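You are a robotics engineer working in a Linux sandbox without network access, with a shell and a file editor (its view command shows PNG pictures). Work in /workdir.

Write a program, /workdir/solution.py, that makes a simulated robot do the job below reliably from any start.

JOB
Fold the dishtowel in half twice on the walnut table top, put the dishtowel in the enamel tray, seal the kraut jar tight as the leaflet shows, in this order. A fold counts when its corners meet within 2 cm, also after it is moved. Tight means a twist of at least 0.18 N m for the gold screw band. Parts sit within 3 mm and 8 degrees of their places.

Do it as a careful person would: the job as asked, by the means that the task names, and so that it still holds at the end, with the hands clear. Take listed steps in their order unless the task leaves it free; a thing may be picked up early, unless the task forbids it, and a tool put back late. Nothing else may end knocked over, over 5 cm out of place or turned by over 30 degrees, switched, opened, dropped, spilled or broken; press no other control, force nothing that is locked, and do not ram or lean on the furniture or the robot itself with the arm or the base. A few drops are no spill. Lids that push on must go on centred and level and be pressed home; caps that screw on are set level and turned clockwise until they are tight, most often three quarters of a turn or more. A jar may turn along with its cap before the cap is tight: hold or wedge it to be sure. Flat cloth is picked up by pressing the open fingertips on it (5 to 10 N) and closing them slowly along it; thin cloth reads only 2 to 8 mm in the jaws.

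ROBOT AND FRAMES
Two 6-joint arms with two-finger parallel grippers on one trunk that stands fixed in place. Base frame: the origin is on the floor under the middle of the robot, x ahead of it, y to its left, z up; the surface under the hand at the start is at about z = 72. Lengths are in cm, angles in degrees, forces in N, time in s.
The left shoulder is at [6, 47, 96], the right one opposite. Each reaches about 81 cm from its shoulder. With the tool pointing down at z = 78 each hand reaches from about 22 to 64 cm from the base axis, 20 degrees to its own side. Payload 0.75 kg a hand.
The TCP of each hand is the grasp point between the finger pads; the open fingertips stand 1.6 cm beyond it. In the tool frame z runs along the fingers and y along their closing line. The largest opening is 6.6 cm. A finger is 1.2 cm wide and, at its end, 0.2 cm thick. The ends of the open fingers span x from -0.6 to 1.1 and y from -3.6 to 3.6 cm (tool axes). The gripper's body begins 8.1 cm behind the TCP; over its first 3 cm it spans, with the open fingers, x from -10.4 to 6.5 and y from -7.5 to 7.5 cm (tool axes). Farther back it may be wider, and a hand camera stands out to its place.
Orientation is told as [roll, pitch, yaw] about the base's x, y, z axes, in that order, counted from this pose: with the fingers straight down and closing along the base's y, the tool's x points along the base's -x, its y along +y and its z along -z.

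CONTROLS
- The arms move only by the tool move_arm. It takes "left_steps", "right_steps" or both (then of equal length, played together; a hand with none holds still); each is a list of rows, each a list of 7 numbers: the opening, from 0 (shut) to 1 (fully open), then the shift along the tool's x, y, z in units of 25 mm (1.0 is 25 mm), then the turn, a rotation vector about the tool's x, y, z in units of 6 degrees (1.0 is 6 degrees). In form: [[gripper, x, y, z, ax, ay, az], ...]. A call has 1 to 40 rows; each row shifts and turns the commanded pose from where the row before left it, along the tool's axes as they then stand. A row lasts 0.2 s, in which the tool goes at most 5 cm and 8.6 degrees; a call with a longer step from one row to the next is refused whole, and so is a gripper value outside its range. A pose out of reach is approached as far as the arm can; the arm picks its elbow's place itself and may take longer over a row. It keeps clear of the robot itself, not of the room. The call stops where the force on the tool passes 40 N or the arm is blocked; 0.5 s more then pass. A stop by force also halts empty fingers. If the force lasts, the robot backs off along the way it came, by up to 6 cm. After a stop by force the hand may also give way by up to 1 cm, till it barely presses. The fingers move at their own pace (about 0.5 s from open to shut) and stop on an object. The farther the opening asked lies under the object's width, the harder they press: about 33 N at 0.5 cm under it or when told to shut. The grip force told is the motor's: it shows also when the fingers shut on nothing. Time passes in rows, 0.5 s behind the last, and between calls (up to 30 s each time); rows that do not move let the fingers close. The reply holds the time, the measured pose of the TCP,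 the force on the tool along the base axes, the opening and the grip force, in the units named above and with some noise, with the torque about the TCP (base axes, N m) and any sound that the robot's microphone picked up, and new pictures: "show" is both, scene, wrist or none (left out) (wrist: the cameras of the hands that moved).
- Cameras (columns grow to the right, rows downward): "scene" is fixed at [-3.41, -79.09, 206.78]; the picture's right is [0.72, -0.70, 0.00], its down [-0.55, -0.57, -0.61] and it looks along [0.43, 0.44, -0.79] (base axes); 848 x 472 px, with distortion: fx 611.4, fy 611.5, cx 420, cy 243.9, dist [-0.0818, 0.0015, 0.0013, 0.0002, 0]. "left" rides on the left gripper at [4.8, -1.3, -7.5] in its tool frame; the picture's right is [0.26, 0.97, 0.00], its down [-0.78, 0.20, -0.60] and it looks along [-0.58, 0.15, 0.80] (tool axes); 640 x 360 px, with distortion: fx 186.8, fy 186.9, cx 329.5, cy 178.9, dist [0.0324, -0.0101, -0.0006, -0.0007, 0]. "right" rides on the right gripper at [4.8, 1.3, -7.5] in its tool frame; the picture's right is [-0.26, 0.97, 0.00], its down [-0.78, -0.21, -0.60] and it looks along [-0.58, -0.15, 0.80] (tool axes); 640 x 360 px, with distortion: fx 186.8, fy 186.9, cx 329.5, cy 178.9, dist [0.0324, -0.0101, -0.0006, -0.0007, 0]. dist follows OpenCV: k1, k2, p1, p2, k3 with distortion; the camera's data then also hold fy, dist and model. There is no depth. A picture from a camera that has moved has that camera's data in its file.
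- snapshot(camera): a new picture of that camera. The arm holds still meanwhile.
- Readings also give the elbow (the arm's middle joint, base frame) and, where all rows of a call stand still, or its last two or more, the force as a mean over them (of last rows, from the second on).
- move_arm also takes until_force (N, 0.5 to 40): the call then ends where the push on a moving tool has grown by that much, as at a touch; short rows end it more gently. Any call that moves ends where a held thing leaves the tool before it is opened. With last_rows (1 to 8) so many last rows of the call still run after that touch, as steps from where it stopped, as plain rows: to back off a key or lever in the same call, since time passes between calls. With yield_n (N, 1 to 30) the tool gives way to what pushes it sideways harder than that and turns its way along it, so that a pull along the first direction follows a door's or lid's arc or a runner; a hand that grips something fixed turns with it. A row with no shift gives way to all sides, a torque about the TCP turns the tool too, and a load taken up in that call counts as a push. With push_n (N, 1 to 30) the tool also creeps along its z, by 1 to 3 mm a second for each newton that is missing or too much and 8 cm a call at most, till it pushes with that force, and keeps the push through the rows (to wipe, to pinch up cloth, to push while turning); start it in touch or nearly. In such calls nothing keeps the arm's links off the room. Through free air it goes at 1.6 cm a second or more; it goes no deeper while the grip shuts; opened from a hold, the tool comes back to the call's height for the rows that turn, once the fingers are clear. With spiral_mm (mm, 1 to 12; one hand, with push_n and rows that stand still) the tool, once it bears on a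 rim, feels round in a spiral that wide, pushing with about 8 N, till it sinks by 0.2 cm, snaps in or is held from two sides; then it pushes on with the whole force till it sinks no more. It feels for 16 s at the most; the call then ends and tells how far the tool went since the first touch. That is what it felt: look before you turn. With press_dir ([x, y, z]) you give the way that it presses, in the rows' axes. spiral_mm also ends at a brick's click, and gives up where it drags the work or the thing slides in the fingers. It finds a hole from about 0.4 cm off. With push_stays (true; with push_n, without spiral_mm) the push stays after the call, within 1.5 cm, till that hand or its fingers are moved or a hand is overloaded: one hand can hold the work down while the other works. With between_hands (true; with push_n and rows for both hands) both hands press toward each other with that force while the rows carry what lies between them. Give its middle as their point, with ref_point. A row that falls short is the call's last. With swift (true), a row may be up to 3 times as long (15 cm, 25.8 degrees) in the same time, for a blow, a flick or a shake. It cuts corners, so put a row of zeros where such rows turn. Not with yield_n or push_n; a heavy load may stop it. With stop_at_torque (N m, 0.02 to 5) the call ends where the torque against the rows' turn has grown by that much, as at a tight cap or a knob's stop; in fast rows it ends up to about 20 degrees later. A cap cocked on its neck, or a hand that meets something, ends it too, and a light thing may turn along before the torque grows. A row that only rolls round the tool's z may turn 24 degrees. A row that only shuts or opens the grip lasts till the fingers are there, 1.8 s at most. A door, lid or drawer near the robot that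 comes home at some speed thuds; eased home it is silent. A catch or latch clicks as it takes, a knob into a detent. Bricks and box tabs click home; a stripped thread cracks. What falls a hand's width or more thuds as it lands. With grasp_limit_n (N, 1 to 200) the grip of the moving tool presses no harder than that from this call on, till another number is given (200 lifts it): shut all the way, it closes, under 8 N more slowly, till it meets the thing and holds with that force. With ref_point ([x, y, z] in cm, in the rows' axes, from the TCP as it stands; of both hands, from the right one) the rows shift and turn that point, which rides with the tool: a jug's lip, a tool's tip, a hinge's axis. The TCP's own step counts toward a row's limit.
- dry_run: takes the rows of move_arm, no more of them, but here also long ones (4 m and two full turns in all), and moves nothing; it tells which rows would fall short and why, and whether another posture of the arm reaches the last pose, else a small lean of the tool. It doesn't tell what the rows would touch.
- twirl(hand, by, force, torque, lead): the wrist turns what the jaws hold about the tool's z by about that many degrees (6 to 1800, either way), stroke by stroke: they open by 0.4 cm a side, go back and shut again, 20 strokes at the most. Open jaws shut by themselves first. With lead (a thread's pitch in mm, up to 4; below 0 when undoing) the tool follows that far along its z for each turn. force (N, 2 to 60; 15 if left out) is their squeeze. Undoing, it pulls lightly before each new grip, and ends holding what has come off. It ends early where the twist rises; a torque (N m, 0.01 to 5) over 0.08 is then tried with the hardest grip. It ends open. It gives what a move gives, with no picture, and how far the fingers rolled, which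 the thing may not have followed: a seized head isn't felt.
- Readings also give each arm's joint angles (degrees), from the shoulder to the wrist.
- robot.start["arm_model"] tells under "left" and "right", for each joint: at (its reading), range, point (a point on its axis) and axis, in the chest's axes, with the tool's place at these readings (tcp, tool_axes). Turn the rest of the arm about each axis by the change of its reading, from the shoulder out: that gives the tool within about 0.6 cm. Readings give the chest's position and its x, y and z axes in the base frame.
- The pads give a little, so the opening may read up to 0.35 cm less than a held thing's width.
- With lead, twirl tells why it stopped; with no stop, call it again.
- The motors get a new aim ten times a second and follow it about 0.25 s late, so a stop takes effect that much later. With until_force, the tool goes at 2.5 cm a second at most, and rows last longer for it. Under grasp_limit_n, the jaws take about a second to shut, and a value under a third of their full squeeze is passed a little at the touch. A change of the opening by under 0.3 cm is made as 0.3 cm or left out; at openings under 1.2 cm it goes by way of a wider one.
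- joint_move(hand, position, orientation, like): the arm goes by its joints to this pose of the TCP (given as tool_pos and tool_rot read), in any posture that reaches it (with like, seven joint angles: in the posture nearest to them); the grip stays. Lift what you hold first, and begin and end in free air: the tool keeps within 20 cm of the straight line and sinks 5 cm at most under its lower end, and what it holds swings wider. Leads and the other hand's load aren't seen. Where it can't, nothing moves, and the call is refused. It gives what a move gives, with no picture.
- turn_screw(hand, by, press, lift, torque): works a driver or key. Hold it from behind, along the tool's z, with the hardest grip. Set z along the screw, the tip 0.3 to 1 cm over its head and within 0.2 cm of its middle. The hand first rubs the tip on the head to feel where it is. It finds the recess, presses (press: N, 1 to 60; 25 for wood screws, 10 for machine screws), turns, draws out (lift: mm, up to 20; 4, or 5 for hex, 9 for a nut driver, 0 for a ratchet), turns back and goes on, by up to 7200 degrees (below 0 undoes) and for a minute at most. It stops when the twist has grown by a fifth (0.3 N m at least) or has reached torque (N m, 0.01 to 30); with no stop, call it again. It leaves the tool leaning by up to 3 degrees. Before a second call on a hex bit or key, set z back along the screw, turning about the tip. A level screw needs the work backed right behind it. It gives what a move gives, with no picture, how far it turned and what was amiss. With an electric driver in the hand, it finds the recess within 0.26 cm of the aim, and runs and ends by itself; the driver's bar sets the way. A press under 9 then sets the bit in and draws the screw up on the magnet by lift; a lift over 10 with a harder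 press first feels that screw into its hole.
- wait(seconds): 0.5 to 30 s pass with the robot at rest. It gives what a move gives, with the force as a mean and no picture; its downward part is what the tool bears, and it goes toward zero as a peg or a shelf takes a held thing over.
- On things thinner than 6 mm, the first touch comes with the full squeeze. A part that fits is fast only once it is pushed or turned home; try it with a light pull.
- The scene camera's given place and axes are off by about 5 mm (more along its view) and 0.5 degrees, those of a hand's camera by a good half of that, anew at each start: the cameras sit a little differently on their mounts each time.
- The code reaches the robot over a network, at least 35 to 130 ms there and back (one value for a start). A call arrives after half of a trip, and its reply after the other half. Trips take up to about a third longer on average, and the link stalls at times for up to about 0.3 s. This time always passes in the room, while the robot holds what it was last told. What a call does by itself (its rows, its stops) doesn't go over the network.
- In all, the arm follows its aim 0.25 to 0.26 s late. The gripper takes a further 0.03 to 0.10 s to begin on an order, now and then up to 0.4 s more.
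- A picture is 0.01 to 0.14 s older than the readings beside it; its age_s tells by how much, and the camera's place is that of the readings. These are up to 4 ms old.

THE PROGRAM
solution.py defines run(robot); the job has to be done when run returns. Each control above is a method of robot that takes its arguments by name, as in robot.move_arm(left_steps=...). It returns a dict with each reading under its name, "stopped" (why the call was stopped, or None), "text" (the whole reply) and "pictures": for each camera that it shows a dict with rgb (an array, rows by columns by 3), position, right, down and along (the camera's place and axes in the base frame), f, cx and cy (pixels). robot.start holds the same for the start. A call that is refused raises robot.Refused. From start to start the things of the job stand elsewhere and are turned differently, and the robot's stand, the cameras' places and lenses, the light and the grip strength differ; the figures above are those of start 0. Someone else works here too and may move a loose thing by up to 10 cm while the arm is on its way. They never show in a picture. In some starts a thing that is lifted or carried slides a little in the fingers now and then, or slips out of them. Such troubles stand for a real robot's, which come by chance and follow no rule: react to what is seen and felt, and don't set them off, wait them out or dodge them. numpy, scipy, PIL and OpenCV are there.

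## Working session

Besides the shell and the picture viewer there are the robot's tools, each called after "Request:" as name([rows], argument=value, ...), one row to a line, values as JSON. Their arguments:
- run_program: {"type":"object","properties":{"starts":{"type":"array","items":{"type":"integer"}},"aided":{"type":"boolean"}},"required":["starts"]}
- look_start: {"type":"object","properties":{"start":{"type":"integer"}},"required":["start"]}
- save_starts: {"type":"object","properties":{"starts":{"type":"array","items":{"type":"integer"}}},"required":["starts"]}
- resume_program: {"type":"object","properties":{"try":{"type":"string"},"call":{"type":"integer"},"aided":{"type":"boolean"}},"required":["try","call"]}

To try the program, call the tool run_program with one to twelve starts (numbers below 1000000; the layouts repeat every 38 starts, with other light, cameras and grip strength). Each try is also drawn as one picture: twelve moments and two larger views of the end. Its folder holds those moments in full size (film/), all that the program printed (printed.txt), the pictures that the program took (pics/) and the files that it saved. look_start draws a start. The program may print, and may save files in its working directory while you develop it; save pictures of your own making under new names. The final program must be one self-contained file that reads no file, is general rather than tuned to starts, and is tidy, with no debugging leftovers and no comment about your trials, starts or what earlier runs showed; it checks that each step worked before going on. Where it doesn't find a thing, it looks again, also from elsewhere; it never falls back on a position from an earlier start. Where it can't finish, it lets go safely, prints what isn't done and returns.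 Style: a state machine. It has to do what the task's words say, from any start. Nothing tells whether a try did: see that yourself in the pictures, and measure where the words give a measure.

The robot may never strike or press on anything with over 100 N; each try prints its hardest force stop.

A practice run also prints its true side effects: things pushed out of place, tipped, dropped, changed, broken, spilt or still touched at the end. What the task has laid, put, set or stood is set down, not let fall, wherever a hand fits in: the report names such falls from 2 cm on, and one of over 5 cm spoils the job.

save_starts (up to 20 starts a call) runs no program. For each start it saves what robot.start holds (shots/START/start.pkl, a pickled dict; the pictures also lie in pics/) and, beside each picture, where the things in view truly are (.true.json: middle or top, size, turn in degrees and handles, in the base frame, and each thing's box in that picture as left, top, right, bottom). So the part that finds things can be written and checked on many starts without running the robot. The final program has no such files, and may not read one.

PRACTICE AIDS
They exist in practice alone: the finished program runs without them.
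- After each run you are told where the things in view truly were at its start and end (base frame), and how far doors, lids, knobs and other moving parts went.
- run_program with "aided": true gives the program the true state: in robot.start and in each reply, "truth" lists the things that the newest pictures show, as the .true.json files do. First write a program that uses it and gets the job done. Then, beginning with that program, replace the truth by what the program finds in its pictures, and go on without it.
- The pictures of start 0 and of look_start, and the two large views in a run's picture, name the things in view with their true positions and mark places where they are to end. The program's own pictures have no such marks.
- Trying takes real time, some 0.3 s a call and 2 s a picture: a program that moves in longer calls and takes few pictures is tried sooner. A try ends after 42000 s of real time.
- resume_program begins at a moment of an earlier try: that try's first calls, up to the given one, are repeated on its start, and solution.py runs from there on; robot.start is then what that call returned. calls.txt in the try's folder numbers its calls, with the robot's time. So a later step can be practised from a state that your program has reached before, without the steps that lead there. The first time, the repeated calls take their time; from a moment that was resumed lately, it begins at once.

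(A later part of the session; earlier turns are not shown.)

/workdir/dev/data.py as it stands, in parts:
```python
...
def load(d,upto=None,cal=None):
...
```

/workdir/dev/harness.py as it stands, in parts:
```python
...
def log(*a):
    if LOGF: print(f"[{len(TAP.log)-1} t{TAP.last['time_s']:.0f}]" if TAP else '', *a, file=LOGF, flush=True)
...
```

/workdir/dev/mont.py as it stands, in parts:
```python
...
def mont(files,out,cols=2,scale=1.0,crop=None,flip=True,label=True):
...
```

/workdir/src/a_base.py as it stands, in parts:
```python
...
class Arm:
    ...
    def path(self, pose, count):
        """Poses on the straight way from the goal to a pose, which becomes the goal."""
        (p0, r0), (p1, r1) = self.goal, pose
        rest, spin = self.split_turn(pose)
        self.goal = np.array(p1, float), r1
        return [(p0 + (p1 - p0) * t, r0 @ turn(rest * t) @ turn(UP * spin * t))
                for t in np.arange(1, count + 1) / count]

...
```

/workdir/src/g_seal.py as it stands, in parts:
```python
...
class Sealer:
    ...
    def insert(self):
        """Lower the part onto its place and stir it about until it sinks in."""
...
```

```bash
cd /workdir; for s in 7 8 11 13 14 44; do echo == $s; grep -v "^ \|Traceback\|^$\|strip \|run_path" runs/030_start$s/log.txt | grep -v "flat\|pin \|fitted\|falling\|scooped\|hanging\|down" | cut -c1-150; done
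```

```text
== 7
[0 t0] (33, 4, 35, 0, 7, 2.9)
[16 t40] laid [1.5 0.7] c0(+21.4,+6.6,0.2) c3(+20.0,+6.1,0.1) c2(-19.5,+7.5,0.1) c1(-18.8,+7.5,0.3)
[20 t48] pinned [1.5 0.8] c0(+21.3,+6.6,0.2) c3(+19.9,+6.1,0.1) c2(-19.7,+7.3,0.1) c1(-18.9,+7.2,0.3)
[24 t58] slid [1.5 0.7] c0(+21.4,+6.4,0.2) c3(+20.0,+5.9,0.1) c2(-17.0,+10.6,-0.1) c1(-16.3,+10.5,0.1)
[24 t58] PERCEPTION right_end an edge of the towel is not where it should be
[24 t58] right corner err 19.75 21.95
[25 t60] grip 10.3 -0.5250000000000036 0.31
[27 t62] gripped [1.5 0.6] c0(+21.4,+6.2,0.2) c3(+20.0,+5.7,0.1) c2(-18.1,+10.2,0.1) c1(-17.5,+10.0,0.2)
[30 t74] dragged REL c0(+0.6,+0.3) c3(-0.6,-0.3) c2(-37.1,-2.4) c1(-36.4,-1.8) max 39.2 z [0.2, 0.1, 10.7, 10.7] top 89.3 m [25.8, -8.5] w 0.23
[30 t74] left corner err 0.05 0.52 heading 90.5
[31 t78] landing [36.21 -7.89  0.  ] 82.93451431738495 23
[35 t86] landed REL c0(+0.6,+0.3) c3(-0.6,-0.3) c2(+3.9,-2.1) c1(+0.5,-6.8) max 7.0 z [0.2, 0.1, 0.7, 0.1] top 75.8 m [25.8, -8.8] w 0.27
[39 t102] packet REL c0(+0.6,+0.3) c3(-0.6,-0.3) c2(+4.0,-1.4) c1(+1.6,-6.8) max 7.2 z [0.2, 0.1, 0.1, 0.1] top 74.3 m [25.8, -8.8] w 6.59
[42 t114]    STOP stopped in row 8 (right hand): the force on the tool passed its limit at 48 N (the readings are from after the stop); the commanded 
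[45 t119] taken REL c0(+0.6,+0.2) c3(-0.6,-0.2) c2(+2.6,-2.4) c1(+0.3,-7.0) max 7.2 z [0.2, 0.1, 0.1, 0.1] top 75.6 m [25.6, -8.6] w 0.62
[54 t142] packet REL c0(+1.2,+0.3) c3(-1.2,-0.3) c2(+3.2,-1.3) c1(+2.1,-2.5) max 4.9 z [0.5, 0.5, 2.2, 1.6] top 74.8 m [40.0, -43.0] w 6.59
== 8
[0 t0] (45, 4, 22, 0, 8, 2.9)
[21 t51] laid [2.6 1.5] c0(+21.7,+4.3,0.1) c3(+19.7,+2.6,0.1) c2(-19.6,+7.6,0.1) c1(-18.1,+7.9,0.2)
[25 t63] pinned [2.7 1.5] c0(+21.0,+5.0,0.1) c3(+19.3,+2.9,0.1) c2(-20.0,+7.4,0.1) c1(-18.5,+7.7,0.2)
[29 t73] slid [2.7 1.4] c0(+21.0,+5.0,0.1) c3(+19.3,+2.9,0.1) c2(-18.6,+9.4,0.1) c1(-17.2,+9.4,0.3)
[29 t73] PERCEPTION right_end an edge of the towel is not where it should be
[29 t73] right corner err 32.02 24.57
[30 t76] grip 10.131591113207914 0.6934729212799294 0.26
[32 t78] gripped [2.7 1.3] c0(+21.0,+5.0,0.1) c3(+19.3,+2.9,0.1) c2(-19.0,+9.0,0.1) c1(-17.6,+9.0,0.2)
[35 t88] dragged REL c0(+0.6,+0.3) c3(-0.6,-0.3) c2(-36.5,-1.3) c1(-35.4,-0.6) max 38.9 z [0.2, 0.1, 11.4, 11.4] top 90.2 m [30.4, -6.6] w 0.24
[35 t88] left corner err 0.43 -0.08 heading 92.8
[36 t92] landing [40.56 -6.79  0.  ] 89.00715449088592 13
[40 t99] landed REL c0(+0.6,+0.3) c3(-0.6,-0.3) c2(+1.2,-1.8) c1(-1.6,-8.9) max 9.4 z [0.2, 0.1, 0.7, 0.3] top 77.4 m [30.2, -6.1] w 0.24
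[44 t110] packet REL c0(+0.6,+0.4) c3(-0.6,-0.4) c2(+1.4,-1.6) c1(-0.1,-9.0) max 9.3 z [0.2, 0.1, 0.3, 0.4] top 76.2 m [30.2, -6.1] w 6.56
== 11
[0 t0] (42, 6.5, 35, 0, 9, 2.4)
[17 t41] laid [1.8 0.9] c0(+21.3,+6.8,0.1) c3(+19.6,+6.3,0.1) c2(-19.6,+7.2,0.1) c1(-18.8,+7.7,0.2)
[21 t48] pinned [1.6 0.9] c0(+21.1,+6.7,0.1) c3(+19.6,+6.2,0.1) c2(-19.8,+7.0,0.1) c1(-19.0,+7.4,0.2)
[25 t58] slid [1.6 0.9] c0(+21.1,+6.6,0.1) c3(+19.6,+6.2,0.1) c2(-19.3,+8.0,0.1) c1(-18.5,+8.3,0.2)
[25 t58] PERCEPTION right_end an edge of the towel is not where it should be
[25 t58] right corner err 28.3 24.35
[26 t61] grip 9.899999999999999 1.2250000000000036 0.26
[28 t63] gripped [1.6 0.7] c0(+21.1,+6.6,0.1) c3(+19.6,+6.2,0.1) c2(-19.7,+7.6,0.1) c1(-19.0,+7.7,0.2)
[31 t74] dragged REL c0(+0.7,+0.3) c3(-0.7,-0.3) c2(-36.9,-3.3) c1(-36.0,-2.8) max 39.3 z [0.2, 0.1, 11.4, 11.2] top 89.4 m [26.4, -11.2] w 0.24
[31 t74] left corner err -0.11 0.4 heading 92.2
[32 t78] landing [ 36.17 -12.1    0.  ] 86.3569976471537 35
[36 t86] landed REL c0(+0.7,+0.3) c3(-0.7,-0.3) c2(+1.5,-1.2) c1(+0.8,-5.2) max 5.5 z [0.2, 0.1, 0.6, 0.6] top 75.7 m [26.4, -11.0] w 0.24
[40 t98] packet REL c0(+0.7,+0.3) c3(-0.7,-0.3) c2(+1.5,-1.2) c1(+1.2,-5.2) max 5.5 z [0.2, 0.1, 0.3, 0.4] top 74.2 m [26.2, -11.1] w 6.6
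[40 t98] shove 1
[45 t120] packet REL c0(+0.7,+0.2) c3(-0.7,-0.2) c2(+1.6,-1.4) c1(+0.2,-5.3) max 5.5 z [0.2, 0.1, 0.1, 0.4] top 74.2 m [26.0, -9.8] w 6.6
[51 t136] taken REL c0(+0.7,+0.2) c3(-0.7,-0.2) c2(+0.7,-1.5) c1(+0.3,-5.2) max 5.4 z [0.2, 0.1, 0.4, 0.5] top 75.3 m [26.0, -8.8] w 0.48
[60 t164] packet REL c0(+1.0,+0.3) c3(-1.0,-0.3) c2(+1.6,-0.9) c1(+1.4,-2.0) max 2.9 z [0.5, 0.5, 1.2, 0.7] top 75.1 m [49.2, -52.0] w 6.6
== 13
[0 t0] (33, 4, 35, 0, 9, 2.9)
[10 t23]    STOP stopped in row 3 (left hand): the held thing left the tool; the commanded pose is now the measured one
[17 t36] laid [1.8 0.7] c0(+21.2,+7.1,0.1) c3(+19.4,+6.8,0.1) c2(-19.6,+7.3,0.1) c1(-19.0,+7.6,0.2)
[21 t43] pinned [1.7 0.6] c0(+20.9,+7.0,0.1) c3(+19.3,+6.6,0.1) c2(-19.8,+7.1,0.1) c1(-19.2,+7.2,0.2)
[25 t52] slid [1.6 0.6] c0(+20.9,+6.8,0.1) c3(+19.4,+6.5,0.1) c2(-17.8,+10.0,0.1) c1(-17.2,+10.0,0.2)
[25 t52] PERCEPTION right_end an edge of the towel is not where it should be
[25 t52] right corner err 29.13 19.77
[26 t55] grip 11.733513427601919 0.30592998503341406 0.21
[28 t57] gripped [1.6 1.2] c0(+21.0,+4.4,0.1) c3(+19.4,+4.4,0.1) c2(-18.3,+10.9,0.1) c1(-18.0,+9.7,0.3)
[31 t68] dragged REL c0(+0.7,+0.1) c3(-0.7,-0.1) c2(-37.2,-0.5) c1(-37.0,+1.3) max 38.4 z [0.2, 0.1, 6.2, 6.5] top 90.1 m [30.2, -7.8] w 0.21
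[31 t68] PERCEPTION left_end an edge of the towel is not where it should be
[31 t68] left corner err 11.28 28.87 heading 98
[32 t72] landing [41.82 -6.47  0.  ] 81.38466129073736 8
[36 t80] landed REL c0(+0.7,+0.1) c3(-0.7,-0.1) c2(-1.1,-6.5) c1(-2.6,-7.0) max 7.9 z [0.1, 0.1, 0.5, 0.4] top 76.9 m [30.1, -8.9] w 0.21
[40 t91] packet REL c0(+0.7,+0.4) c3(-0.7,-0.4) c2(+0.7,-6.5) c1(-0.5,-7.4) max 7.9 z [0.1, 0.1, 0.6, 0.4] top 77.4 m [30.0, -8.9] w 6.59
[40 t91] shove 3
[45 t106] packet REL c0(+0.7,+0.1) c3(-0.7,-0.1) c2(-1.1,-6.2) c1(-2.6,-6.8) max 7.7 z [0.1, 0.1, 0.9, 0.4] top 76.5 m [29.4, -5.5] w 6.59
[52 t118] taken REL c0(+0.7,+0.2) c3(-0.7,-0.2) c2(-1.0,-6.2) c1(-2.5,-6.9) max 7.8 z [0.2, 0.1, 0.7, 0.4] top 76.3 m [28.9, -4.5] w 1.07
[61 t143] packet REL c0(+0.7,+0.5) c3(-0.7,-0.5) c2(+4.1,-0.2) c1(+1.3,-11.1) max 11.6 z [0.6, 0.5, 2.6, 0.5] top 76.6 m [36.4, -48.8] w 6.59
== 14
[0 t0] (42, 4, 35, 12, 8, 2.4)
[17 t41] laid [1.4 1. ] c0(+20.9,+6.9,0.2) c3(+19.6,+6.5,0.1) c2(-20.3,+6.7,0.1) c1(-19.3,+6.8,0.2)
[21 t49] pinned [1.2 1. ] c0(+20.8,+6.7,0.2) c3(+19.6,+6.4,0.1) c2(-20.4,+6.6,0.1) c1(-19.4,+6.8,0.2)
[25 t58] slid [1.2 1. ] c0(+20.8,+6.5,0.2) c3(+19.6,+6.2,0.1) c2(-17.3,+10.6,0.1) c1(-16.3,+10.6,0.2)
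[25 t58] PERCEPTION right_end an edge of the towel is not where it should be
[25 t58] right corner err 18.6 23.4
[26 t62] grip 11.350000000000001 -0.9000000000000035 0.22
[28 t64] gripped [1.3 1.4] c0(+20.8,+5.0,0.2) c3(+19.5,+4.9,0.1) c2(-17.5,+11.9,0.0) c1(-16.1,+11.9,0.2)
[31 t75] dragged REL c0(+0.6,+0.0) c3(-0.6,-0.1) c2(-39.0,+3.1) c1(-37.3,+2.8) max 40.2 z [0.2, 0.1, 6.6, 6.0] top 90.1 m [31.6, -7.2] w 0.22
[31 t75] left corner err 0.18 0.59 heading 82.5
[32 t79] landing [43.14 -7.81  0.  ] 74.75781157661976 14
[36 t87] landed REL c0(+0.6,+0.2) c3(-0.6,-0.2) c2(+0.1,-4.1) c1(-1.6,-9.1) max 9.5 z [0.2, 0.1, 0.4, 0.4] top 76.7 m [31.0, -8.8] w 0.22
[40 t98] packet REL c0(+0.5,+0.3) c3(-0.5,-0.3) c2(+1.1,-3.9) c1(+0.9,-9.2) max 9.5 z [0.2, 0.1, 0.4, 0.5] top 76.7 m [31.0, -8.8] w 6.59
== 44
[0 t0] (33, 4, 22, 0, 7, 2.4)
[16 t40] laid [2.  1.3] c0(+21.3,+7.7,0.1) c3(+19.3,+7.5,0.1) c2(-19.5,+6.7,0.1) c1(-18.4,+7.4,0.2)
[20 t48] pinned [1.7 1.2] c0(+20.6,+7.7,0.1) c3(+19.0,+7.2,0.1) c2(-19.8,+6.6,0.1) c1(-18.7,+7.1,0.2)
[24 t57] slid [1.6 1.2] c0(+20.6,+7.6,0.1) c3(+19.0,+7.2,0.1) c2(-16.1,+11.6,0.1) c1(-14.9,+11.7,0.2)
[24 t57] PERCEPTION right_end an edge of the towel is not where it should be
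[24 t57] right corner err 21.7 23.85
[25 t60] grip 11.399999999999999 -2.1749999999999985 0.45
[27 t62] gripped [1.7 1.5] c0(+21.0,+5.9,0.1) c3(+19.3,+5.7,0.1) c2(-16.8,+11.8,0.1) c1(-15.3,+11.9,0.2)
[30 t73] dragged REL c0(+0.8,+0.1) c3(-0.8,-0.1) c2(-37.8,+1.0) c1(-36.9,+2.6) max 39.1 z [0.1, 0.1, 6.5, 6.2] top 90.5 m [33.1, -7.3] w 0.27
[30 t73] left corner err 0.07 0.73 heading 89.1
[31 t77] landing [45.11 -5.38  0.  ] 73.63883685199158 -20
[35 t86] landed REL c0(+0.8,+0.3) c3(-0.8,-0.3) c2(+3.1,-5.3) c1(+2.4,-6.9) max 7.4 z [0.1, 0.1, 0.1, 0.1] top 77.3 m [32.4, -9.8] w 0.27
[39 t97] packet REL c0(+0.6,+0.5) c3(-0.6,-0.5) c2(+4.3,-4.1) c1(+4.1,-5.9) max 7.3 z [0.1, 0.1, 0.1, 0.2] top 76.4 m [32.4, -9.8] w 6.54
```

```bash
cd /workdir; ls runs/030_start4/pics | grep png | tr '\n' ' '; echo; cat dev/m1.py; cat dev/mont.py; ls runs/030_start4/film; cut -c1-90 runs/030_start4/calls.txt | sed -n 15,42p
```

```text
000_left.png 000_right.png 000_scene.png 007_left.png 008_right.png 021_left.png 022_right.png 026_left.png 033_right.png 037_right.png 041_left.png 045_right.png 048_right.png 050_right.png 052_right.png 053_right.png 059_right.png 062_right.png 066_right.png 068_right.png 071_right.png 072_right.png 074_right.png 
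import sys,glob; sys.path.insert(0,'/workdir/dev')
from mont import *
d=sys.argv[1]; out=sys.argv[2]; cols=int(sys.argv[3]); sc=float(sys.argv[4])
fs=[f'/workdir/runs/{d}/pics/{n}.png' for n in sys.argv[5:]]
mont(fs,f'/workdir/v/{out}.png',cols,sc)
import cv2,numpy as np,sys,glob
def mont(files,out,cols=2,scale=1.0,crop=None,flip=True,label=True):
    ims=[]
    for f in files:
        i=cv2.imread(f) if isinstance(f,str) else f
        if flip and not (isinstance(f,str) and 'scene' in f): i=i[::-1,::-1]
        if crop: i=i[crop[1]:crop[3],crop[0]:crop[2]]
        i=cv2.resize(np.ascontiguousarray(i),None,fx=scale,fy=scale,interpolation=cv2.INTER_CUBIC if scale>1 else cv2.INTER_AREA)
        if label and isinstance(f,str): cv2.putText(i,f.split('/')[-1][:-4],(3,14),0,.5,(0,255,255),1)
        ims.append(i)
    H=max(i.shape[0] for i in ims);W=max(i.shape[1] for i in ims)
    ims=[cv2.copyMakeBorder(i,0,H-i.shape[0],0,W-i.shape[1],0) for i in ims]
    while len(ims)%cols: ims.append(np.zeros_like(ims[0]))
    cv2.imwrite(out,np.vstack([np.hstack(ims[i:i+cols]) for i in range(0,len(ims),cols)]))
00_0s.png
01_11s.png
02_30s.png
03_39s.png
04_51s.png
05_65s.png
06_80s.png
07_94s.png
08_106s.png
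09_114s.png
10_129s.png
11_139s.png
15 43.0 s move_arm
16 43.1 s snapshot
17 43.2 s snapshot
18 44.4 s move_arm
19 46.0 s move_arm
20 48.2 s move_arm
21 50.8 s move_arm
22 53.2 s move_arm
23 54.6 s move_arm
24 59.1 s move_arm
25 60.5 s move_arm
26 63.1 s move_arm
27 65.1 s move_arm
28 65.2 s snapshot
29 68.8 s move_arm
30 72.9 s move_arm
31 76.5 s move_arm
32 80.1 s move_arm
33 84.3 s move_arm
34 84.4 s snapshot
35 87.8 s move_arm
36 87.9 s snapshot
37 90.7 s move_arm
38 93.6 s move_arm
39 96.4 s move_arm
40 100.7 s move_arm
41 106.2 s move_arm
42 107.4 s move_arm
```

View /workdir/runs/030_start4/film.png

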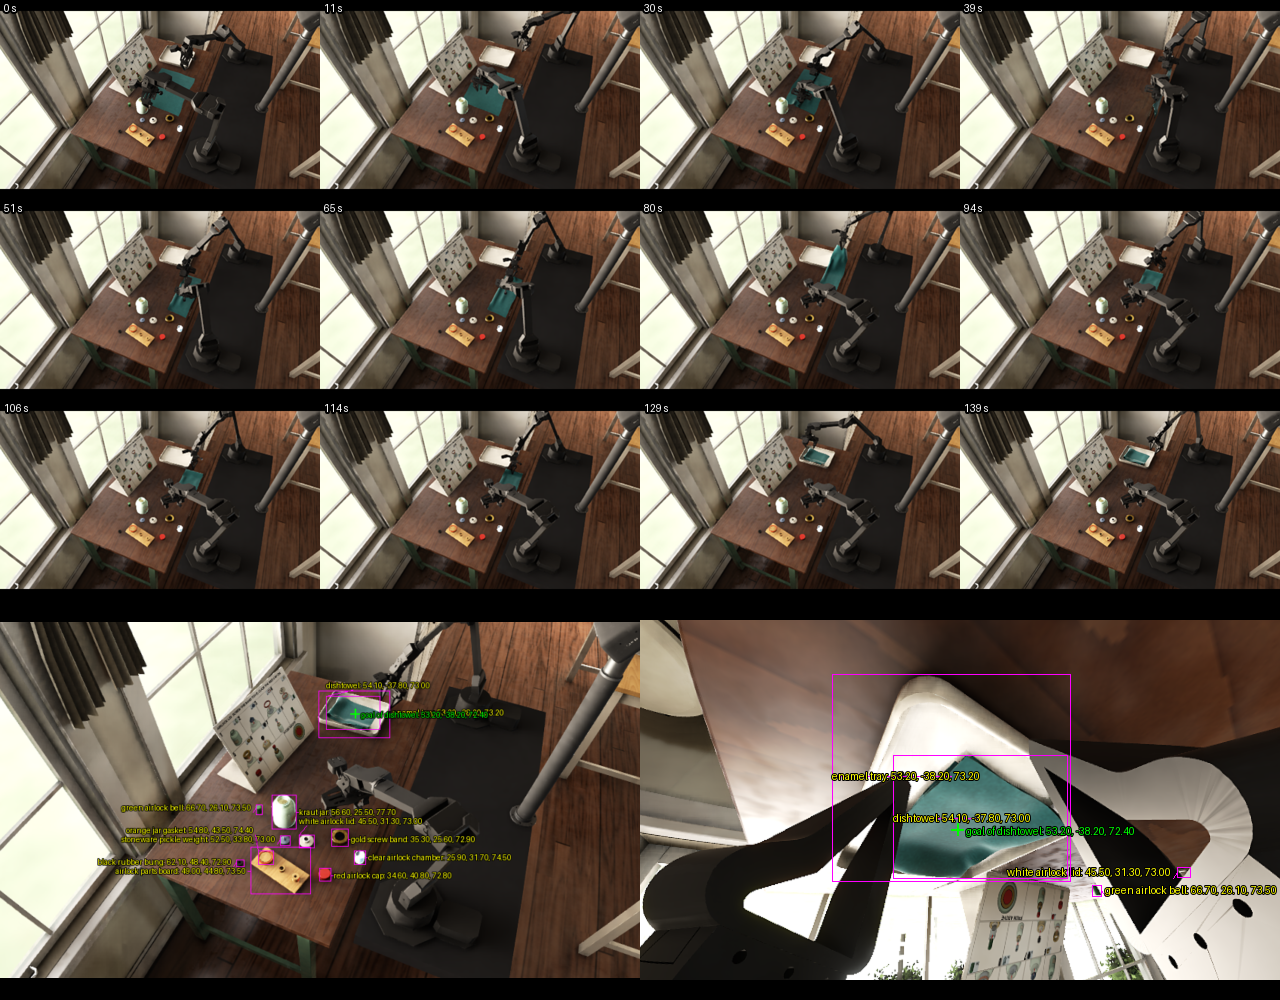

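```bash
cd /workdir; ls runs/030_start6/pics | grep png | tr '\n' ' '; python3 - <<'E'
import sys; sys.path.insert(0,'dev')
from mont import *
fs=[f'runs/030_start4/pics/{n}.png' for n in ('022_right','033_right','037_right','041_left','045_right','048_right')]
import glob
g=sorted(glob.glob('runs/030_start6/pics/*right.png'))
mont(fs,'v/a.png',2,1.0)
mont(g[2:8],'v/b.png',2,1.0)
E
```

```text
000_left.png 000_right.png 000_scene.png 007_left.png 008_right.png 020_left.png 021_right.png 025_left.png 032_right.png 036_right.png 040_left.png 044_right.png 047_right.png 049_right.png 051_right.png 052_right.png 
```

View /workdir/v/a.png

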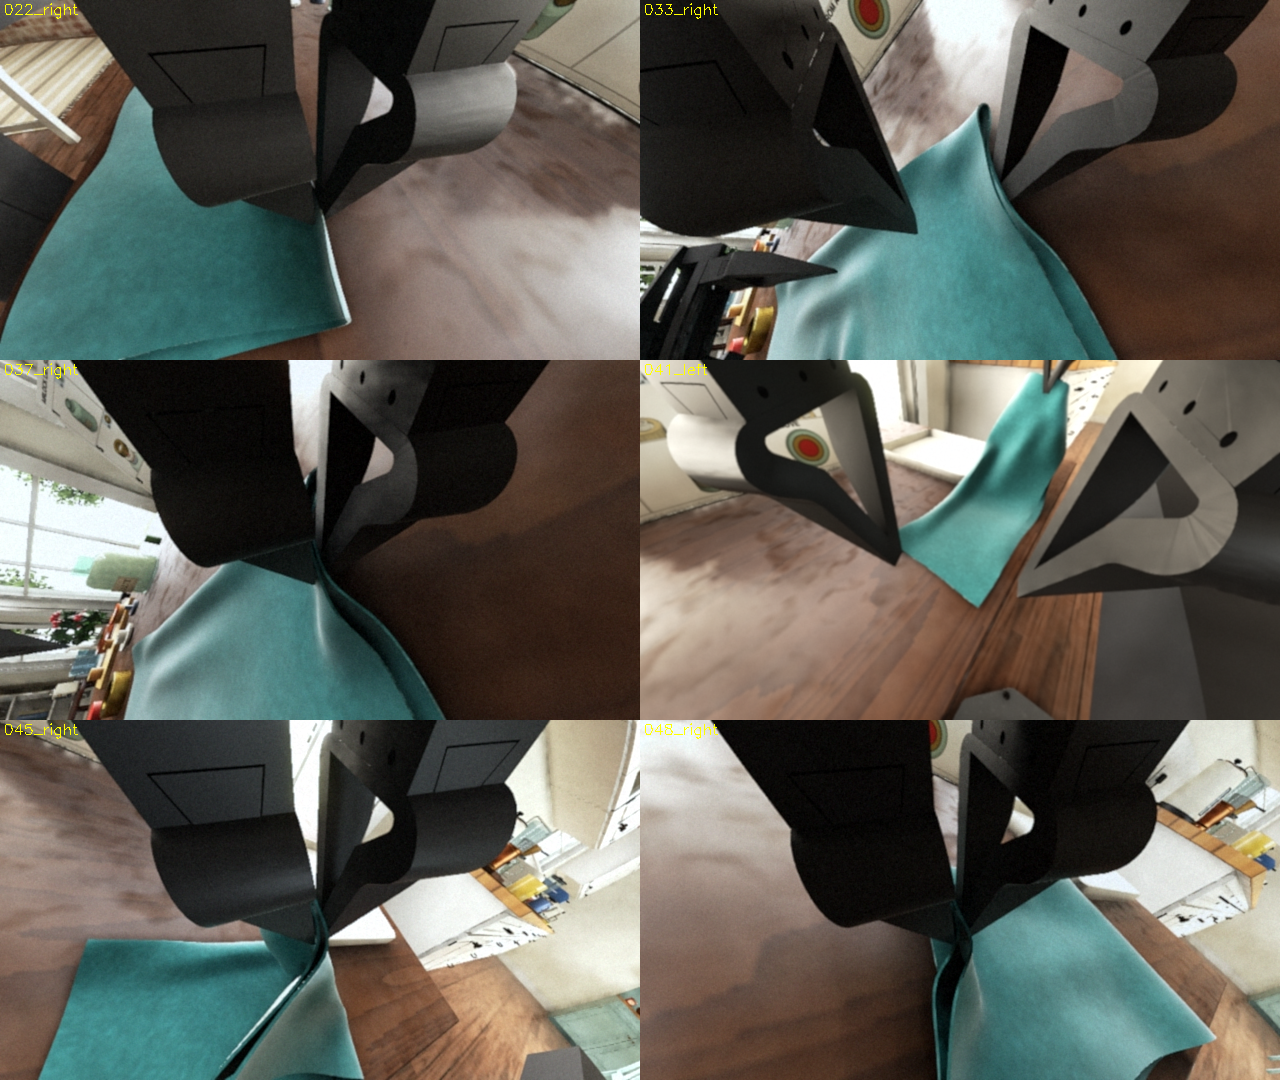

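```bash
cd /workdir; python3 - <<'E'
import pickle
L=pickle.load(open('runs/030_start4/log.pkl','rb'))
for t in L[-1][2]['truth']:
    if t['name']=='dishtowel': print(t)
E
```

```text
{'name': 'dishtowel', 'centre': [54.1, -37.8, 73.0], 'corners': [[43.2, -43.9, 72.7], [63.4, -45.9, 74.1], [63.8, -31.6, 73.7], [44.2, -29.9, 74.8]], 'top_z': 75.8, 'own_corners': [[44.3, -44.2, 72.5], [43.1, -43.4, 72.5], [43.2, -43.9, 72.7], [45.8, -42.8, 72.5]], 'lies_open': 0.26}
```

```bash
cd /workdir; ls runs | cut -c1-3 | sort | uniq -c | tr '\n' ' '; echo; for f in cl2 cl3 cl4 cl5 cl6 cl7; do echo == $f; grep -A1 "^def " dev/$f.py | grep -v "^--" | grep '^def\|"""' | cut -c1-170; done
```

```text
      1 003       3 004       8 005       6 006       6 007       3 008       4 009       2 010       1 011       2 012       8 013       8 014       8 015       1 016       8 017       8 018       8 019      12 020       6 021       6 022       5 023      12 024      12 025      12 026      12 027      12 028      12 029      12 030 
== cl2
def corners(): return np.array(TAP.T['dishtowel']['own_corners'])
def hull4(): return np.array(TAP.T['dishtowel']['corners'])
def cl(tag,rig): log(tag,' '.join(f"{a.name[0]}{a.pose[0].round(1).tolist()} w{a.width}" for a in rig.arms),'|',corners().tolist(),TAP.T['dishtowel']['top_z'])
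def spread():
def flat(v): return np.asarray(v,float)*[1,1,0]
def tip_pose(tip,axes): return tip+UP*max(0.6*axes[2,0],-1.1*axes[2,0])-FINGER*axes[:,2],axes
def body_clear(pose):
def can(a,pose): return body_clear(pose) and a.reaches(*pose)
def eased(a,tip,axes):
def tilt_for(a,pts,hd,least=0):
def up(p,z): return at_height(p,TABLE+z)
def home(rig,arms,show=None):
def approach(rig,jobs,w,z=3.):
def shut(rig,arms,w0,n=4):
def pinch(rig,jobs,w0=6.,F=13,base=.2,tries=2):
def clamp(rig,jobs,w0=6.,z=.75):
def plough(rig,a,p,d,A,inset=4.5,t=.3,F=9,gap=1.,n=7):
def tip(a): return a.goal[0]+FINGER*a.goal[1][:,2]-UP*max(0.6*a.goal[1][2,0],-1.1*a.goal[1][2,0])
def release(rig,arms,w=3.,h=8,show='both'):
def hang_and_lay(rig,fins,flap,end,yaw=0,roll=15,taut=.4,last=.8,lead=7):
    """fins: arm -> height of the fin above the tips; flap: length from the fold line; end: where the line is laid"""
def first_fold(rig,kind,E,ex):
def strip():
    """open corners left/right (mean of the layers), crease ends left/right"""
def spans(kind):
def second_fold(rig,kind,how,D,ex):
def closeups(rig,h,a):
def transfer(rig,h,how):
== cl3
def frame2():
    """along (toward the corners), across (toward the open side) of the packet"""
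def rel(tag):
def fold2(rig,how,bias,D,ex,ey):
def drag(rig,a,p,vec,floor,F=3.):
def correct(rig,a,floor,F,rounds=4):
def views2(rig,h,a):
def scoop(rig,a,p,d,hd,rho=30,depth=1.2,w0=6.2):
def carry(rig,h,how):
== cl4
def fold2g(rig,how,off,ex,ey):
def peek(rig,a,hds=(90,120),floor=0.):
def slide(rig,a,p,vec,floor,F,w):
def align(rig,a,floor,how,F,rounds=5):
def carry2(rig,h,how):
== cl5
def cframe(m,k): return np.array([m,np.cross(k,m),k]).T
def fold_one(rig,E):
def drape(rig,a,K,d,s,end,h,incl,lead,roll0,last=1.,eta=.78,pre=False):
    """K: tool axes in the cloth frame (m, ., k); d: drag direction; s: side of the open edge; poses of hang and lay"""
def hanging(rig,a,d,s,tag):
def set_e(d,s): TAP.e=turn(UP*s*(90-DIAG))@-d; TAP.s=s
def frame2(): return TAP.e,np.cross(UP,TAP.e)*TAP.s*-1 if False else -np.cross(UP,TAP.e)*TAP.s
def watch(rig,h,spot):
def o_fold(rig,h,inset,t0,cycles,end,dd):
def c_carry(rig,h,end,dd,depth):
def corner_carry(rig,h,inset,F):
def scoop(rig,a,p,d,hd,rho=30,depth=1.2,w0=6.2):
== cl6
def rel(tag):
def tray_frame(h):
def fold_a(rig,r,xe,yo,T):
def wiper(rig,prof,slack,speed,extra):
def top_view(rig,h,a,c,dist=22):
def scoop2(rig,jobs,d,rho,depth,w0=5.):
def packet():
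    """corner C of the packet, from the bottom pair"""
def rehang(rig,xe,yo,rho,depth):
def stage(rig,target,spin):
def transfer6(rig,h,how,par,rho,depth):
== cl7
def rel(tag):
def tray_frame(h):
def pair(i,j): C=corners(); return flat(C[i]+C[j])/2
def leaning(d,lam): return turn(np.cross(d,UP)*lam)
def jaw(a,p,z,d,lam,hd,w,ease=True):
def fold1(rig,end,yaw,sense,lasts=(.8,.8)):
def away(rig,a):
def ends(): l,r=pair(0,3),pair(1,2); return l,r,unit(l-r)
def slide_in(rig,inset,lam,w,depth):
def rim_in(rig,inset,lam):
def ridge_in(rig,inset):
def spread_out(rig,fixed,d,hd,z,F,w=5.4):
    """the finger at `fixed` stays, the other goes along d"""
def land(rig,depth,inset,hd,power,lam,ridge=False):
def flip(rig,depth,inset,stack,eb,power,lam):
def zlay(rig,depth,inset,stack,eb,power,lam,ridge):
def reframe():
def side_for(a,p,d,spin,q): return min((bearing(d)+90,bearing(d)-90),key=lambda x:max(abs(k:=wrap(x-bearing(p-a.shoulder))),abs(k+spin+bearing(p-a.shoulder)-bearing(q-a.s
def carry(rig,how,centre,ax):
def top_view(rig,h,c,dist=22):
```

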